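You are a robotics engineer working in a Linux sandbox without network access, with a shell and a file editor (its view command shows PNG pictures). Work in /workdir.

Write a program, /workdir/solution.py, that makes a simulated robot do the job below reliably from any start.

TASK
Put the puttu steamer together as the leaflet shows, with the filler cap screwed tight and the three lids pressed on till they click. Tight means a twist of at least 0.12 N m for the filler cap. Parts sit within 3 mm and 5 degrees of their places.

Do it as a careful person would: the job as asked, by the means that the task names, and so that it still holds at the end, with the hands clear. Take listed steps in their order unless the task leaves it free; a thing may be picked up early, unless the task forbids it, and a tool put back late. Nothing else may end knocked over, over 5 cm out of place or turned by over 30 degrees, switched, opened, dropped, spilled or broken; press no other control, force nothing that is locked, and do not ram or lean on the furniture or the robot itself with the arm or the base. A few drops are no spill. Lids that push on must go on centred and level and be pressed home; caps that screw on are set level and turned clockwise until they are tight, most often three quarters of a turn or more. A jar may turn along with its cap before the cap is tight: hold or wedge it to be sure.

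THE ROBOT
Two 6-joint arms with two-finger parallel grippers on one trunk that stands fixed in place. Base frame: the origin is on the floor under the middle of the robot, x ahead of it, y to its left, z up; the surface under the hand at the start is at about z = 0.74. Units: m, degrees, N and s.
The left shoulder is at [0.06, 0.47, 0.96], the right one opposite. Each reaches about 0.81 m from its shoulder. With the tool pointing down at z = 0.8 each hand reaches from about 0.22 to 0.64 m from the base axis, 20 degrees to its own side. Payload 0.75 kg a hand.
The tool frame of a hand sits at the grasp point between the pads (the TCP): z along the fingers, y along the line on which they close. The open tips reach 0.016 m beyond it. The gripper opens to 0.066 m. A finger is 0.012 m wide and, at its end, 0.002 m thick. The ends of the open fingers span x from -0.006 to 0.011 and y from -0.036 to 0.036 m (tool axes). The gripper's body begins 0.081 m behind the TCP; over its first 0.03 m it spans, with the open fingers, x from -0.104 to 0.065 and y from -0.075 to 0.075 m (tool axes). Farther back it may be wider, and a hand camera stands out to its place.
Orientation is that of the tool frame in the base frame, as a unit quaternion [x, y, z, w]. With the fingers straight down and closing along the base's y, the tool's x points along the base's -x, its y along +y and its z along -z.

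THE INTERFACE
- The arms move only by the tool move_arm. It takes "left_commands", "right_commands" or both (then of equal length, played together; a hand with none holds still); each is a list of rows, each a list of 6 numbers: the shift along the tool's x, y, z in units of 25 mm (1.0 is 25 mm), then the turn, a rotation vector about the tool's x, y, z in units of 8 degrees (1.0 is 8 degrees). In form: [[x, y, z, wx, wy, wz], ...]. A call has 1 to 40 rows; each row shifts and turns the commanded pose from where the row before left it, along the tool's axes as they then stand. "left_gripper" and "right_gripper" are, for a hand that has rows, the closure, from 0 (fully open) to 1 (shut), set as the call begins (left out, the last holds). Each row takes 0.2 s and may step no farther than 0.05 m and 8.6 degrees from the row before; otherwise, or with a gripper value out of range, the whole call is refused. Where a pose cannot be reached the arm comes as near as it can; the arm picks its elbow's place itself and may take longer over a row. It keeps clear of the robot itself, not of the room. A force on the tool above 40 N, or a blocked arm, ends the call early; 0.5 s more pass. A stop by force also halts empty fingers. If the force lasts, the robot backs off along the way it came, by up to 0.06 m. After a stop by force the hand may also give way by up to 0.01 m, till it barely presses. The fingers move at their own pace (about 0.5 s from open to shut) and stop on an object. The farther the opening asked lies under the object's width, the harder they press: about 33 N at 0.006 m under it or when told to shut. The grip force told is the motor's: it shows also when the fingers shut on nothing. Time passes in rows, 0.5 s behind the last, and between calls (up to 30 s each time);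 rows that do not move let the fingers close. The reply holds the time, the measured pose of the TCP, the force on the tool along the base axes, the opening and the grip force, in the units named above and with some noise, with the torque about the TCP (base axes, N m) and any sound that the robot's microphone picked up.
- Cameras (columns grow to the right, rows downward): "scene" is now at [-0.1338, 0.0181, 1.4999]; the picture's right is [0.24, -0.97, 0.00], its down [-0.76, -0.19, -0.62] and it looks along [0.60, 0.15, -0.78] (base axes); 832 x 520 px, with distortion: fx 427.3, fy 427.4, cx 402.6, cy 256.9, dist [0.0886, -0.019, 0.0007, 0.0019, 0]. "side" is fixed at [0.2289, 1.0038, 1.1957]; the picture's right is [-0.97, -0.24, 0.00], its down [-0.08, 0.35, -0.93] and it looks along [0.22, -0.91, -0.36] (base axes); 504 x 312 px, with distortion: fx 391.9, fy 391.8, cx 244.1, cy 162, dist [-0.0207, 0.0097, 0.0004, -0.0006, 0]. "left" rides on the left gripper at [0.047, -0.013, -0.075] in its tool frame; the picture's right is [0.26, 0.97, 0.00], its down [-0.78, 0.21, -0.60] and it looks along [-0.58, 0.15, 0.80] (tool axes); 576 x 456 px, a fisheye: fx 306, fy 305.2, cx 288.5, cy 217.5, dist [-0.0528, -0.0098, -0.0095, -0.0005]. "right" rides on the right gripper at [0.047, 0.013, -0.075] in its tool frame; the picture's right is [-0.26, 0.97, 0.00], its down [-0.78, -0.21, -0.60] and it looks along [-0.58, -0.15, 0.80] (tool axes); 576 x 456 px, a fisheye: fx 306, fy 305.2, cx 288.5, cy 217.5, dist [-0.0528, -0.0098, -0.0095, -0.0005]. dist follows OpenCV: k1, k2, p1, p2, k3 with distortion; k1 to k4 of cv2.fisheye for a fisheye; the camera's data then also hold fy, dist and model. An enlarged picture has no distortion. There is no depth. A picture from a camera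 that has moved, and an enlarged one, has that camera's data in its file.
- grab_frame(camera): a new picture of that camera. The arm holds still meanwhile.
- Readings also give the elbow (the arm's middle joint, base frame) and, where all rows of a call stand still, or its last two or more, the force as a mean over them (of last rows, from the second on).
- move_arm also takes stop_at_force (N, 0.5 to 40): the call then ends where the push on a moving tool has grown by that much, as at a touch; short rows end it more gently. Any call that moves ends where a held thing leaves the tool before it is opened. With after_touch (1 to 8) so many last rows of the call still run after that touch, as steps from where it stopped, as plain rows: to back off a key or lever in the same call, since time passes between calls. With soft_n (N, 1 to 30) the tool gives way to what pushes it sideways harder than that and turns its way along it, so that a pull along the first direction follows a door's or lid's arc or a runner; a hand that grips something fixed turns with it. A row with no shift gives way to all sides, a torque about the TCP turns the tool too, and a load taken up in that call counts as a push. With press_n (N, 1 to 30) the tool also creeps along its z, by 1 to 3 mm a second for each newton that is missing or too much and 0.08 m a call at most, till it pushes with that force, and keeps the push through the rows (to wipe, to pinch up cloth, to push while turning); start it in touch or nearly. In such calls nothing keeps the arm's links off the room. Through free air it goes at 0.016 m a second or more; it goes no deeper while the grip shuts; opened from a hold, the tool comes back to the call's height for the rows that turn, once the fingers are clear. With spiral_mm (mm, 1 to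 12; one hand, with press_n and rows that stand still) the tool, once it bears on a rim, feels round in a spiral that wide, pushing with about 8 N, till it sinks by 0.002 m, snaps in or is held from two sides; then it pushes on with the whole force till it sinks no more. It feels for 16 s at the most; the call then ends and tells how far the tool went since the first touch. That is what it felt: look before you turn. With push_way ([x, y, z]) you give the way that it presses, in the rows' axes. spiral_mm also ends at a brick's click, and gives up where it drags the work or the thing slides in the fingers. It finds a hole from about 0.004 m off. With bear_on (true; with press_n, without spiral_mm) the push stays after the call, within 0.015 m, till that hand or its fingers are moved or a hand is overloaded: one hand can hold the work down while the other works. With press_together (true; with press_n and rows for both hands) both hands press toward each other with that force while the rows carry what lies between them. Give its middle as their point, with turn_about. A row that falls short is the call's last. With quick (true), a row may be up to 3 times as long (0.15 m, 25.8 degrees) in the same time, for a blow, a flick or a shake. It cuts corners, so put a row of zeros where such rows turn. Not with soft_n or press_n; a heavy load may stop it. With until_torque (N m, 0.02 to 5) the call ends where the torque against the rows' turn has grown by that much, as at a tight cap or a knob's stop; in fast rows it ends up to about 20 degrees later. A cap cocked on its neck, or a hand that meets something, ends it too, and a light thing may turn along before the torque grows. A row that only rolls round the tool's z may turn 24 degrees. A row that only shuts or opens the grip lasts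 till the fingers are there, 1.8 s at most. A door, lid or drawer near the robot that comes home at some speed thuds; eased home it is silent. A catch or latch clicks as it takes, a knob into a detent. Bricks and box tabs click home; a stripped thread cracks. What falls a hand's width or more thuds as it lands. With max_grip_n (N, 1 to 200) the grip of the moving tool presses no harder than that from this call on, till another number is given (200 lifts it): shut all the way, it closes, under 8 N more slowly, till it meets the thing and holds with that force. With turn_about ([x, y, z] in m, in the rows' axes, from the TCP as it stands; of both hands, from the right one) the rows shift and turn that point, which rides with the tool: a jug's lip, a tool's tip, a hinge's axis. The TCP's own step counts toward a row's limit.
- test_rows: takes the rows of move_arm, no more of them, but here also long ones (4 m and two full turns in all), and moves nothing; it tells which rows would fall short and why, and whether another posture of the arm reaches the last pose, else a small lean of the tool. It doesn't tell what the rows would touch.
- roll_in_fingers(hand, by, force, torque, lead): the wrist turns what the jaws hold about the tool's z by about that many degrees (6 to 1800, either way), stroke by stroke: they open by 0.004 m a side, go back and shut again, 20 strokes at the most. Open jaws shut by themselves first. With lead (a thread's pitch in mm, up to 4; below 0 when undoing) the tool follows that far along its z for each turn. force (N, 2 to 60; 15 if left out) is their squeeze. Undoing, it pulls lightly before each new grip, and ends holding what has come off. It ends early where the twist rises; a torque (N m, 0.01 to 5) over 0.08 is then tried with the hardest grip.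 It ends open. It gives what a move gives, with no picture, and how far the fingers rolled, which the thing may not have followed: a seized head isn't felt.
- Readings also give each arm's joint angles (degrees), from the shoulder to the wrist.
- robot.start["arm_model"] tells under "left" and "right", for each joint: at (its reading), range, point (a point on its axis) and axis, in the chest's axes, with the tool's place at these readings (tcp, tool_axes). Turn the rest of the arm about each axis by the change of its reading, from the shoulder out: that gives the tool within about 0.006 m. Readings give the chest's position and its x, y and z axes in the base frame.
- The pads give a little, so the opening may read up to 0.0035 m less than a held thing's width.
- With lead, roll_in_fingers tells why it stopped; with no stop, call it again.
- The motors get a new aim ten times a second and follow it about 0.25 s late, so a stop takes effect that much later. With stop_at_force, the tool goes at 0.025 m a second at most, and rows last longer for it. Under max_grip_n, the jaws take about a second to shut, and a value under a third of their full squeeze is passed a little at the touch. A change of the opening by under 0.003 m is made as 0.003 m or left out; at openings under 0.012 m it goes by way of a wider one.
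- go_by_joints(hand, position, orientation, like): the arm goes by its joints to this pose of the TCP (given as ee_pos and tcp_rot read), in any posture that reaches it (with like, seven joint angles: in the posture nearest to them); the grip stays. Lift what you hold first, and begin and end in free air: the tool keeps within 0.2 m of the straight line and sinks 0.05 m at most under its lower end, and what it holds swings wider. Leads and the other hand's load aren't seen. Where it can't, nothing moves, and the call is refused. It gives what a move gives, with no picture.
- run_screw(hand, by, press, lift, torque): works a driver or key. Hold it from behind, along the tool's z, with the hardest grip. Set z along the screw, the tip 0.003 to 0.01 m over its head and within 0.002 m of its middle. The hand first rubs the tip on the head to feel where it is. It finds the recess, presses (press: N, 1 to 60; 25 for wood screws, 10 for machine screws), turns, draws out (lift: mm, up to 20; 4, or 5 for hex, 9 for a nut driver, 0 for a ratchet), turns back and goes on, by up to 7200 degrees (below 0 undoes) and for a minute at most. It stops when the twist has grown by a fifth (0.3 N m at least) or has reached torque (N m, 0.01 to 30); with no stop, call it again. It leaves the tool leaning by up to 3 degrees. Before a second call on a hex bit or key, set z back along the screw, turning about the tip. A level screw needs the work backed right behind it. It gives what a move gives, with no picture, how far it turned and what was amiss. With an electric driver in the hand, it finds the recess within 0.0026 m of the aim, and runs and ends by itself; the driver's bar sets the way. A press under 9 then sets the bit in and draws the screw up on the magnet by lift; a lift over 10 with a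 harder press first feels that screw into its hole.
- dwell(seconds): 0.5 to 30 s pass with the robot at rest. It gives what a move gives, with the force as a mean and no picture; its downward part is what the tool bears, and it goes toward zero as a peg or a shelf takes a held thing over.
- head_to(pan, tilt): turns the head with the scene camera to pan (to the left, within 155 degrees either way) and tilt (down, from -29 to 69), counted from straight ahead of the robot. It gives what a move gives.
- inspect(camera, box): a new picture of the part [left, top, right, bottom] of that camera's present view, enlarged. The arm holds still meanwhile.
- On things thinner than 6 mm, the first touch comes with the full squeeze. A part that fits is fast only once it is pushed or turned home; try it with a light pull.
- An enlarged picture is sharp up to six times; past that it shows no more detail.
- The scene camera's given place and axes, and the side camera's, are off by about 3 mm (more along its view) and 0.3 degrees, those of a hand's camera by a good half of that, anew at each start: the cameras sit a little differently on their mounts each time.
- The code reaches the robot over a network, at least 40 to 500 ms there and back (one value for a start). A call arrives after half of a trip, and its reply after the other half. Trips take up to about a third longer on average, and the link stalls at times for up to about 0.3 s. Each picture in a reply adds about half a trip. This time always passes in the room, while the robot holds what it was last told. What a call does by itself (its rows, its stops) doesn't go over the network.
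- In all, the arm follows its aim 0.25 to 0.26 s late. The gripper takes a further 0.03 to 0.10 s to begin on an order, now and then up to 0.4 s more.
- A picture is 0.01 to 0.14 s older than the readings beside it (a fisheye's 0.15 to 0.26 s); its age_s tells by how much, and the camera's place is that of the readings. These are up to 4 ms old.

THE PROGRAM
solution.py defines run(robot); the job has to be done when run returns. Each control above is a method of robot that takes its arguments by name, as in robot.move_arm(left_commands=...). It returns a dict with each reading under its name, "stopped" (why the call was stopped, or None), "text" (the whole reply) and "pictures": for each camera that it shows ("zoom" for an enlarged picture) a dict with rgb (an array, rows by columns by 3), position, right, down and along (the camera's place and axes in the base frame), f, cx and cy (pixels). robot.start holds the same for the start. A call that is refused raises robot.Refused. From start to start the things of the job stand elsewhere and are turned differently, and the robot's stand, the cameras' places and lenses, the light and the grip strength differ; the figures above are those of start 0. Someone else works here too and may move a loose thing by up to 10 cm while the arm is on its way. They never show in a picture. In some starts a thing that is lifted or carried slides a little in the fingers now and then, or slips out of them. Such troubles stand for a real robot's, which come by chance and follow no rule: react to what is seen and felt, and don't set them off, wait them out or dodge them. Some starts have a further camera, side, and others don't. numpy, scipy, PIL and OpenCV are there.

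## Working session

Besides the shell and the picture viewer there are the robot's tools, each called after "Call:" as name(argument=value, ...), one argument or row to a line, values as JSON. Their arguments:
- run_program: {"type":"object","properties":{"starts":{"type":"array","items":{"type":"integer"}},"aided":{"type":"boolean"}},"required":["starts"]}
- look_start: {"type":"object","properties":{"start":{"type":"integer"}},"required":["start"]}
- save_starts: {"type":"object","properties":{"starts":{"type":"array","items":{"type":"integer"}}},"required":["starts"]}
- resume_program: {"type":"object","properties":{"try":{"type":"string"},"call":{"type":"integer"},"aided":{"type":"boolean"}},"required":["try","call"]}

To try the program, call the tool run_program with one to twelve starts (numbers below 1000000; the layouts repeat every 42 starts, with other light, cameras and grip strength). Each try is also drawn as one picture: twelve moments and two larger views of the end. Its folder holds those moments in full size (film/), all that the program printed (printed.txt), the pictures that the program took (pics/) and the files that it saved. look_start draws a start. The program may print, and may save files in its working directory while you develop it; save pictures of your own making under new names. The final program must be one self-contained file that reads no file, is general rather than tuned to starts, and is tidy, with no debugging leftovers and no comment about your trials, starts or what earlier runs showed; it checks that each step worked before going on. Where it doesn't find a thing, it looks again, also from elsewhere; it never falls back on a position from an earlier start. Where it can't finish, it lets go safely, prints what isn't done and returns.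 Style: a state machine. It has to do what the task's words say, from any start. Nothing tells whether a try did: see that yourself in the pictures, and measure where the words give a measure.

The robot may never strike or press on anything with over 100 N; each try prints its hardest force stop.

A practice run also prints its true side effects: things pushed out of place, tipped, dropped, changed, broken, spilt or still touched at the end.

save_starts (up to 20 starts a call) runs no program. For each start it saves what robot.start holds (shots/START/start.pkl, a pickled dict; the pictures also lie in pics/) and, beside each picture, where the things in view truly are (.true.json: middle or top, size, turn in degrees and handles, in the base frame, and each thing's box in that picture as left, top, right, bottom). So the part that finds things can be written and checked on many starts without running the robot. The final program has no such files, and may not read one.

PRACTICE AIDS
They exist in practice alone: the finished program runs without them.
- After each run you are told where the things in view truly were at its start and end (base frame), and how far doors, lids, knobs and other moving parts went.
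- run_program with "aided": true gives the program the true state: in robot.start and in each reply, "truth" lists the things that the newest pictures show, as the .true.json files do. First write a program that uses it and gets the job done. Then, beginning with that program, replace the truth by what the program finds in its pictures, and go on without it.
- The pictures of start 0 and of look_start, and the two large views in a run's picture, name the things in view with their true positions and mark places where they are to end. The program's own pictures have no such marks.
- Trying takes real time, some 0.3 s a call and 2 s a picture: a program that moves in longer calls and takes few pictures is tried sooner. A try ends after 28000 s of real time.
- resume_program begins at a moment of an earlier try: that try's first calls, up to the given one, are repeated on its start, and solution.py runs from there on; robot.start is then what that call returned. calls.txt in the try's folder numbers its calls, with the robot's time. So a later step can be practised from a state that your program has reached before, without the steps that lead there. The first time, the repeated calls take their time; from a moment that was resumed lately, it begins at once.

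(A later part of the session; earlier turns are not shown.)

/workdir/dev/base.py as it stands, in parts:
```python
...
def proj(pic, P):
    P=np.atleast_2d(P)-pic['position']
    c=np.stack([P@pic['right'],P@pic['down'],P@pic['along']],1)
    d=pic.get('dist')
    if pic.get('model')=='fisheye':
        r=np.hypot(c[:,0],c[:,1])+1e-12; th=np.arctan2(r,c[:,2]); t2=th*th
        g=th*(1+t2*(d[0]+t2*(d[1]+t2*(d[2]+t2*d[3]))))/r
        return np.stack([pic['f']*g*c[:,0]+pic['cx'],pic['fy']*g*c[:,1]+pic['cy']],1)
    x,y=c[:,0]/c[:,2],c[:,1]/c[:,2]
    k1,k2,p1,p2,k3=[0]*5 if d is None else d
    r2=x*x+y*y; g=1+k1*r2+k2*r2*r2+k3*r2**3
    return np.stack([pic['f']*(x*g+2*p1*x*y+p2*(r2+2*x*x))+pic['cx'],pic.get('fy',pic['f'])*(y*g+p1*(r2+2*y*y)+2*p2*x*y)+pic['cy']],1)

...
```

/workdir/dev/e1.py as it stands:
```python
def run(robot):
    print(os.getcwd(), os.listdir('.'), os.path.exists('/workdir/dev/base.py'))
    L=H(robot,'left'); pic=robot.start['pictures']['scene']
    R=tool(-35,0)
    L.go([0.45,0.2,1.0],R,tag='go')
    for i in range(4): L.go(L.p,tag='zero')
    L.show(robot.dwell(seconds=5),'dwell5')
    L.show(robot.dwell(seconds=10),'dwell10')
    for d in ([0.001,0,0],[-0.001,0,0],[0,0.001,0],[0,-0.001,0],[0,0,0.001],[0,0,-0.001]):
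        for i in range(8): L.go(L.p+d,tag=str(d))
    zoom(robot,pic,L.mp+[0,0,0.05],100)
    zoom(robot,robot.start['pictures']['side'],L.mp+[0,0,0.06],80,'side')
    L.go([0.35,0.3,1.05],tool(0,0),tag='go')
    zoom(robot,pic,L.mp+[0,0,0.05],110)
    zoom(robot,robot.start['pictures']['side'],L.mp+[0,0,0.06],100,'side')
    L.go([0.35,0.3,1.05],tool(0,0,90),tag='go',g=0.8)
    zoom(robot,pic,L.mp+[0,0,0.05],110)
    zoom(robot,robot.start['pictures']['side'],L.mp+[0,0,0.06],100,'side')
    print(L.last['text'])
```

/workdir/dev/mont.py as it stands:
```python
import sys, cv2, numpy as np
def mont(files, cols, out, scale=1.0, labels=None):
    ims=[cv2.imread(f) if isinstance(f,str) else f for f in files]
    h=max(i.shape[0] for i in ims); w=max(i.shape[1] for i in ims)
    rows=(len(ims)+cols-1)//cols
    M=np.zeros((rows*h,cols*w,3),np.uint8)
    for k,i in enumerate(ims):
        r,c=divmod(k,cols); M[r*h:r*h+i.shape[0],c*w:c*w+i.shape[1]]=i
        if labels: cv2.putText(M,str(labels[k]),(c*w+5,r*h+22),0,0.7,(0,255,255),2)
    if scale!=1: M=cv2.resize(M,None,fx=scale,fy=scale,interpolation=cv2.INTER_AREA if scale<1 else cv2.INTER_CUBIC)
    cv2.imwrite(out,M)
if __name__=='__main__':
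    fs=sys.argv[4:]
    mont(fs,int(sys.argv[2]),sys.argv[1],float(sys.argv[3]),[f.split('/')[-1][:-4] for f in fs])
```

View /workdir/tmp/m.png

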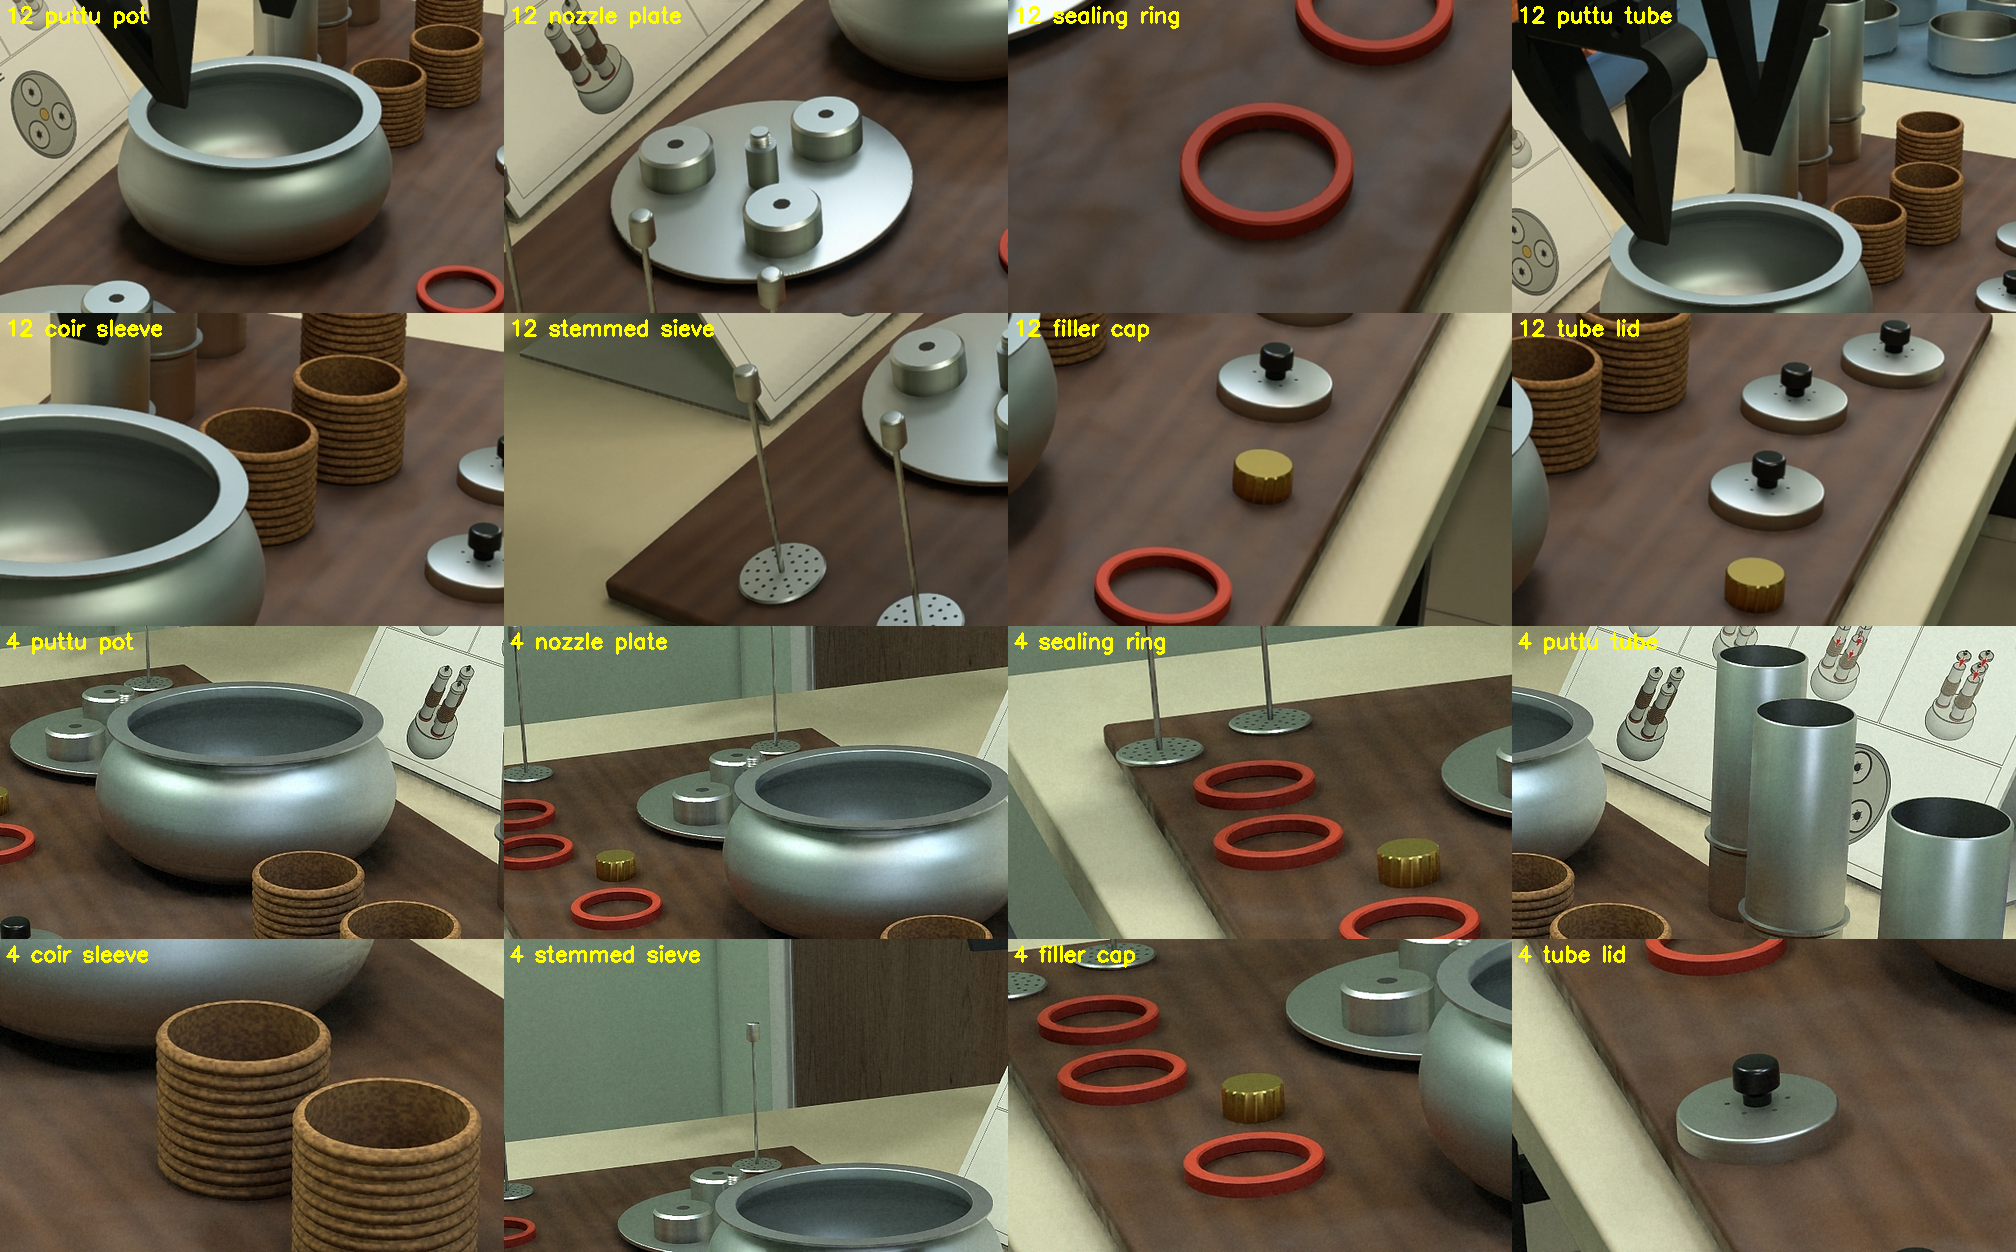

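View /workdir/tmp/m2.png

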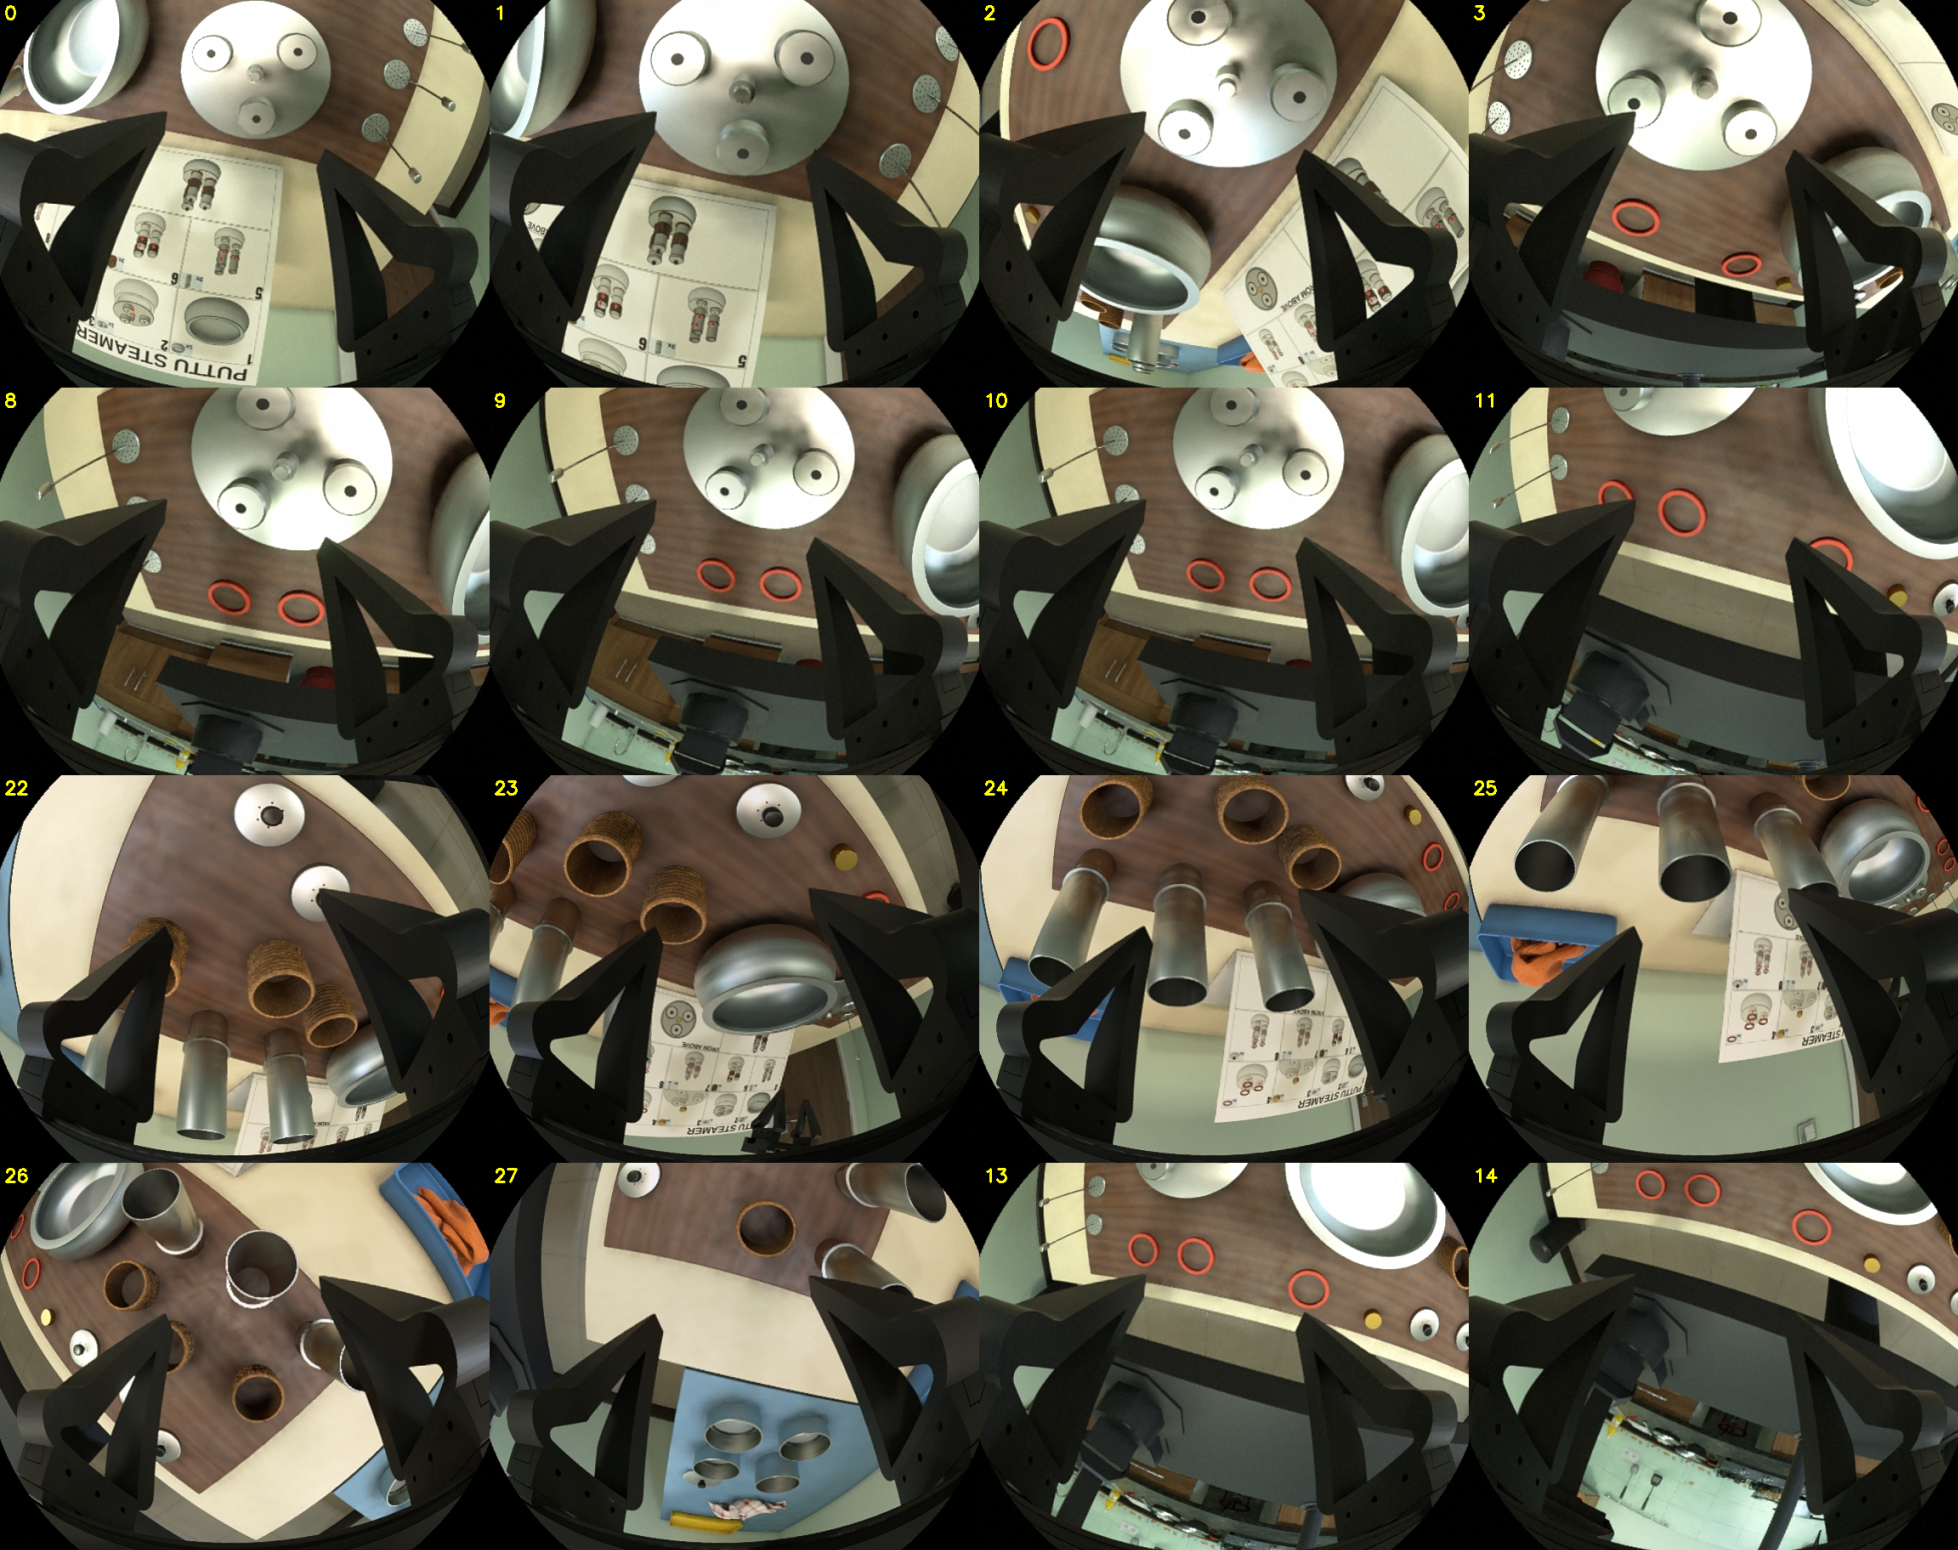

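```bash
cd /workdir; cat > dev/geo.py <<'E'
# development only: measure part geometry from zooms
import sys,pickle,json,glob,numpy as np,cv2
sys.path.insert(0,'/workdir/dev')
from base import proj,Rot
from mont import mont
# name: [kind(c circle / w wall), r, z (, z1)], mm
G={'pot':{'ro':['c',87,85],'ri':['c',74,85]},
 'plate':{'top':['c',87,9],'nt':['c3',19.5,29],'nc':['c3',21.5,27],'nf':['c3',21.5,9],'nh':['c3',4.5,29],'nw':['w3',21.5,11,26],
          'kw':['w',9,11,35],'kt':['c',9,37],'kf':['c',9,9],'tt':['c',5,45],'tw':['w',6,39,44]},
 'ring':{'to':['c',28,7],'ti':['c',22.5,7],'bo':['c',28,0],'bi':['c',22.5,0]},
 'tube':{'ti':['c',23,150],'w':['w',24,48,148],'co':['c',28,41]},
 'sleeve':{'ti':['c',25.5,50],'to':['c',29.5,48],'w':['w',30,3,47],'b':['c',29.5,1]},
 'sieve':{'d':['c',21,1],'sw':['w',1.5,10,105],'kw':['w',5,109,122],'kb':['c',5,108],'kt':['c',4.2,124]},
 'cap':{'t':['c',12.5,14],'w':['w',12.7,1,13],'b':['c',12.7,0]},
 'lid':{'t':['c',28.5,9],'b':['c',28.5,0],'kw':['w',8,18,24],'kb':['c',8,17],'kt':['c',7,25]}}
OCC={'pot':[(0,0,74,87,83,85),(0,0,85,93,25,60),(0,0,70,80,5,80)],'plate':[(0,0,0,87,6,9),(0,0,0,9,9,37),(0,0,0,6,37,45)]+[(54*np.cos(a),54*np.sin(a),0,21.5,9,28) for a in np.radians([0,120,240])],
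 'ring':[(0,0,22.5,28,0,7)],'tube':[(0,0,22.5,24.5,0,150),(0,0,23,28,39,41)],'sleeve':[(0,0,25.5,30,0,50)],'sieve':[(0,0,0,5,108,124)],'cap':[(0,0,0,12.5,0,14)],'lid':[(0,0,0,28.5,0,9),(0,0,0,8,17,26)]}
NR=[54.]
def hidden(P,eye,bodies):
    out=np.zeros(len(P),bool)
    for b in bodies:
        R=Rot.from_euler('z',b['yaw']).as_matrix()
        p=(P-b['p'])@R*1000; e=(eye-b['p'])@R*1000; d=e-p
        for cx,cy,ri,ro,z0,z1 in OCC[b['k']]:
            ta=(z0+.4-p[:,2])/d[:,2]; tb=(z1-.6-p[:,2])/d[:,2]
            lo=np.clip(np.minimum(ta,tb),0,1); hi=np.clip(np.maximum(ta,tb),0,1)
            q=p[:,:2]-[cx,cy]; ts=np.clip(-(q*d[:,:2]).sum(1)/(d[:,:2]**2).sum(1),lo,hi)
            rho=lambda t:np.linalg.norm(q+t[:,None]*d[:,:2],axis=1)
            out|=(hi>lo)&(rho(ts)<ro-.7)&(np.maximum(rho(lo),rho(hi))>ri+.5)
    return out
def pts(b,eye):
    R=Rot.from_euler('z',b['yaw']).as_matrix(); e=(eye-b['p'])@R*1000
    for n,f in G[b['k']].items():
        cs=[np.zeros(2)] if len(f[0])==1 else [NR[0]*np.array([np.cos(a),np.sin(a)]) for a in np.radians([0,120,240])]
        for c in cs:
            if f[0][0]=='c':
                a=np.linspace(0,2*np.pi,int(max(24,f[1]*3)),endpoint=False); z=np.full(len(a),f[2]*1.)
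                T=np.stack([-np.sin(a),np.cos(a),0*a],1)
            else:
                v=e[:2]-c; a0=np.arctan2(v[1],v[0]); da=np.arccos(f[1]/np.linalg.norm(v)); m=int(max(4,(f[3]-f[2])/2))
                a=np.repeat([a0+da,a0-da],m); z=np.tile(np.linspace(f[2],f[3],m),2); T=np.tile([0,0,1.],(2*m,1))
            rad=np.stack([np.cos(a),np.sin(a),0*a],1)
            P=rad*f[1]+np.r_[c,0]+z[:,None]*[0,0,1]
            yield n,P@R.T/1000+b['p'],T@R.T,rad@R.T,np.r_[c,0]@R.T/NR[0]
def cam(pic,x):
    R=Rot.from_rotvec(x[3:]); q=dict(pic); q['position']=pic['position']+x[:3]
    for k in ('right','down','along'): q[k]=R.apply(pic[k])
    return q
def edge(img,uv,n,reach,sig):
    s=np.arange(-reach-1,reach+1.01,.5); t=n[:,::-1]*[1,-1]; pr=0
    for k in (-1.5,0,1.5):
        X=(uv+k*t)[:,None]+s[None,:,None]*n[:,None]
        pr=pr+cv2.remap(img,X.astype(np.float32),None,cv2.INTER_LINEAR)/3
    d=np.linalg.norm(pr[:,4:]-pr[:,:-4],axis=2); s=s[2:-2]
    pk=(d[:,1:-1]>=d[:,:-2])&(d[:,1:-1]>d[:,2:])
    sc=pk*d[:,1:-1]/(d[:,1:-1]+25)*np.exp(-s[1:-1]**2/2/sig**2)
    j=sc.argmax(1); i=np.arange(len(j)); a,b,c=d[i,j],d[i,j+1],d[i,j+2]
    return s[j+1]+.5*np.clip(.5*(a-c)/(a-2*b+c-1e-6),-1,1),sc[i,j]
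def load():
    sets=[]
    for s in (0,4,12):
        d=pickle.load(open(f'/workdir/runs/005_start{s}/log.pkl','rb'))
        B=[dict(k=t['name'].split()[-1],p=np.array(t['centre'][:2]+[.752]),p0=np.array(t['centre'][:2]),yaw=np.radians(t['yaw'])) for t in d['truth']]
        pics=[(c,p) for n,c,p,r in d['log'] if n!='hand']
        sets.append((s,B,pics))
    return sets
def shift_search(pics,B):
    sc=0; rng=np.arange(-.012,.0121,.0005); p0=pics[0]
    for pic in pics:
        g=cv2.GaussianBlur(pic['img'],(0,0),1.5); gx,gy=cv2.Sobel(g,-1,1,0)/8,cv2.Sobel(g,-1,0,1)/8
        for b in B:
            if b['k']=='plate': continue
            for n,P,T,_,_ in pts(b,pic['position']):
                P,T=P[::3],T[::3]
                uv=proj(pic,P); t=proj(pic,P+T*1e-4)-uv; nn=t[:,::-1]*[1,-1]/np.linalg.norm(t,axis=1)[:,None]
                ok=(uv>30).all(1)&(uv<np.array(g.shape[1::-1])-30).all(1)&~hidden(P,pic['position'],B)
                if not ok.any(): continue
                X=(uv[ok][:,None]+np.stack(np.meshgrid(rng,rng),-1).reshape(-1,2)[None]*pic['f']).astype(np.float32)
                v=np.linalg.norm(cv2.remap(gx,X,None,1)*nn[ok,0,None,None]+cv2.remap(gy,X,None,1)*nn[ok,1,None,None],axis=2)
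                sc=sc+(v/(v+8)).sum(0)
    a,b=np.stack(np.meshgrid(rng,rng),-1).reshape(-1,2)[sc.argmax()]
    return np.r_[0,0,0,-a*p0['down']+b*p0['right']]
if __name__=='__main__':
    sets=load(); X={}
    for s,B,pics in sets:
        for c,p in pics: p['img']=cv2.GaussianBlur(p['rgb'].astype(np.float32),(0,0),.7)
        for c in ('scene','side'): X[s,c]=shift_search([p for cc,p in pics if cc==c],B)
        pl=[b for b in B if b['k']=='plate'][0]; pic=cam(pics[2][1],X[s,'scene']); best=[]
        for yaw in np.radians(np.arange(0,120,2)):
            a=yaw+np.radians([0,120,240]); uv=proj(pic,pl['p']+np.stack([.054*np.cos(a),.054*np.sin(a),0*a+.029],1))
            best.append((sum(cv2.GaussianBlur(pic['img'],(0,0),4)[int(v),int(u)].sum()-cv2.GaussianBlur(pic['img'],(0,0),16)[int(v),int(u)].sum() for u,v in uv),yaw))
        print(s,np.degrees(min(best)[1]),np.degrees(pl['yaw'])); pl['yaw']=min(best)[1]
    for it,sig in enumerate([5,4,3,3,3,2.5,2,2,2,1.5,1.5,1.5,1.2,1.2]):
        idx={}; rowsJ=[]
        def I(k): return idx.setdefault(k,len(idx))
        for s,B,pics in sets:
            for c,p0 in pics:
                pic=cam(p0,X[s,c])
                for bi,b in enumerate(B):
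                    for n,P,T,rad,cd in pts(b,pic['position']):
                        uv=proj(pic,P); ok=(uv>8).all(1)&(uv<np.array(pic['img'].shape[1::-1])-8).all(1)
                        if not ok.any(): continue
                        ok&=~hidden(P,pic['position'],B)
                        if not ok.any(): continue
                        P,T,rad,uv=P[ok],T[ok],rad[ok],uv[ok]
                        t=proj(pic,P+T*1e-4)-uv; nn=t[:,::-1]*[1,-1]/np.linalg.norm(t,axis=1)[:,None]
                        g=np.stack([((proj(pic,P+e*1e-4)-uv)*nn).sum(1)/1e-4 for e in np.eye(3)],1)
                        o,w=edge(pic['img'],uv,nn,int(2.5*sig)+1,sig)
                        cols={}
                        for k in range(3): cols[I((s,c,k))]=-g[:,k]; cols[I((s,c,3+k))]=-np.cross(P-pic['position'],g)[:,k]
                        for k in range(2): cols[I((s,bi,k))]=g[:,k]
                        if b['k']=='plate': cols[I((s,bi,2))]=np.cross(P-b['p'],g)[:,2]; cols[I(('NR',))]=g@cd
                        if it>=2:
                            cols[I((b['k'],n,1))]=(g*rad).sum(1)
                            if G[b['k']][n][0][0]=='c': cols[I((b['k'],n,2))]=g[:,2]
                        rowsJ.append((list(cols),np.stack(list(cols.values()),1),o,w))
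        N=len(idx); A=np.zeros((N,N)); r=np.zeros(N)
        for c,J,o,w in rowsJ: A[np.ix_(c,c)]+=(J.T*w)@J/4; r[c]+=(J.T*w)@o/4
        BB={s:B for s,B,_ in sets}
        for k,i in idx.items():
            if isinstance(k[0],int) and isinstance(k[1],str): sg=.004 if k[2]<3 else .006; cur=X[k[:2]][k[2]]
            elif isinstance(k[0],int): b=BB[k[0]][k[1]]; sg,cur=(.0003,b['p'][k[2]]-b['p0'][k[2]]) if k[2]<2 else (.1,0)
            else: sg,cur=.002,0
            if k in (('pot','ro',2),('ring','to',2),('tube','ti',2),('cap','t',2)): sg=1e-6
            A[i,i]+=1/sg**2; r[i]-=cur/sg**2
        dx=np.linalg.solve(A,r)
        for k,i in idx.items():
            if k==('NR',): NR[0]+=dx[i]*1000
            elif isinstance(k[0],int) and isinstance(k[1],str): X[k[:2]][k[2]]+=dx[i]
            elif isinstance(k[0],int):
                b=BB[k[0]][k[1]]
                if k[2]<2: b['p'][k[2]]+=dx[i]
                else: b['yaw']+=dx[i]
            else: G[k[0]][k[1]][k[2]]+=dx[i]*1000
    for k in G: print(k,{n:[round(float(v),2) for v in f[1:]] for n,f in G[k].items()})
    print(NR,{k:np.r_[v[:3]*1000,np.degrees(v[3:])].round(2) for k,v in X.items()})
    ims=[]
    for s,B,pics in sets:
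        for c,p0 in pics:
            pic=cam(p0,X[s,c]); im=cv2.resize(pic['rgb'][...,::-1],None,fx=2,fy=2,interpolation=cv2.INTER_CUBIC)
            for b in B:
                for n,P,T,rad,cd in pts(b,pic['position']):
                    for u,v in proj(pic,P[~hidden(P,pic['position'],B)])*2+.5:
                        cv2.circle(im,(int(round(u)),int(round(v))),1,(0,255,0),-1)
            cv2.imwrite(f'/workdir/tmp/geo_{s}_{len(ims)}_{c}.png',im); ims.append(im)
    pickle.dump((X,{s:B for s,B,_ in sets}),open('/workdir/tmp/geo.pkl','wb'))
E
time python3 dev/geo.py; ls tmp
```

```text
0 16.0 -75.0
4 84.0 -7.0
12 14.0 -75.0
pot {'ro': [84.95, 85.0], 'ri': [72.63, 84.52]}
plate {'top': [86.82, 9.9], 'nt': [19.44, 30.45], 'nc': [21.55, 28.51], 'nf': [21.54, 10.41], 'nh': [4.65, 30.6], 'nw': [21.43, 11.0, 26.0], 'kw': [8.94, 11.0, 35.0], 'kt': [8.92, 36.48], 'kf': [9.1, 10.64], 'tt': [5.73, 44.43], 'tw': [5.25, 39.0, 44.0]}
ring {'to': [27.97, 7.0], 'ti': [22.21, 6.83], 'bo': [27.82, 0.42], 'bi': [23.27, 0.13]}
tube {'ti': [23.34, 150.0], 'w': [24.96, 48.0, 148.0], 'co': [28.23, 44.73]}
sleeve {'ti': [25.98, 49.9], 'to': [29.54, 47.47], 'w': [29.78, 3.0, 47.0], 'b': [29.76, 2.42]}
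sieve {'d': [20.98, 2.49], 'sw': [1.3, 10.0, 105.0], 'kw': [5.37, 109.0, 122.0], 'kb': [5.42, 110.21], 'kt': [4.16, 124.5]}
cap {'t': [12.46, 14.0], 'w': [12.91, 1.0, 13.0], 'b': [12.96, 0.58]}
lid {'t': [26.83, 8.66], 'b': [27.44, 0.02], 'kw': [7.8, 18.0, 24.0], 'kb': [7.9, 16.97], 'kt': [7.0, 25.0]}
[np.float64(51.97851385244663)] {(0, 'scene'): array([ 0.56, -0.46,  2.69,  0.09, -0.15,  0.06]), (0, 'side'): array([ 1.39, -2.98,  4.53,  0.17,  0.06, -0.12]), (4, 'scene'): array([ 3.76, -3.39,  2.23,  0.18, -0.03,  0.11]), (4, 'side'): array([ 0.56, -3.18,  2.99, -0.14, -0.  , -0.09]), (12, 'scene'): array([-1.89,  3.57,  6.27, -0.1 ,  0.33,  0.02]), (12, 'side'): array([ 2.55, -0.58,  3.88,  0.04,  0.05, -0.04])}
geo.pkl
geo_0_0_scene.png
geo_0_10_scene.png
geo_0_11_side.png
geo_0_12_scene.png
geo_0_13_side.png
geo_0_14_scene.png
geo_0_15_side.png
geo_0_1_side.png
geo_0_2_scene.png
geo_0_3_side.png
geo_0_4_scene.png
geo_0_5_side.png
geo_0_6_scene.png
geo_0_7_side.png
geo_0_8_scene.png
geo_0_9_side.png
geo_12_32_scene.png
geo_12_33_side.png
geo_12_34_scene.png
geo_12_35_side.png
geo_12_36_scene.png
geo_12_37_side.png
geo_12_38_scene.png
geo_12_39_side.png
geo_12_40_scene.png
geo_12_41_side.png
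geo_12_42_scene.png
geo_12_43_side.png
geo_12_44_scene.png
geo_12_45_side.png
geo_12_46_scene.png
geo_12_47_side.png
geo_4_16_scene.png
geo_4_17_side.png
geo_4_18_scene.png
geo_4_19_side.png
geo_4_20_scene.png
geo_4_21_side.png
geo_4_22_scene.png
geo_4_23_side.png
geo_4_24_scene.png
geo_4_25_side.png
geo_4_26_scene.png
geo_4_27_side.png
geo_4_28_scene.png
geo_4_29_side.png
geo_4_30_scene.png
geo_4_31_side.png
m.png
m2.png
real	1m3.672s
user	1m3.053s
sys	0m0.672s
```

```bash
cd /workdir; python3 - <<'E'
import cv2,sys
sys.path.insert(0,'dev')
from mont import mont
def c(f,x,y,w=640,h=480): return cv2.imread('tmp/'+f+'.png')[y:y+h,x:x+w]
mont([c('geo_12_35_side',200,140),c('geo_0_2_scene',520,200),c('geo_4_31_side',180,100),c('geo_4_23_side',300,0,640,620)[::1][140:],c('geo_0_6_scene',500,480),c('geo_12_43_side',330,60,640,560)[:480]],3,'tmp/m.png',1)
E
```

```text
(no output)
```

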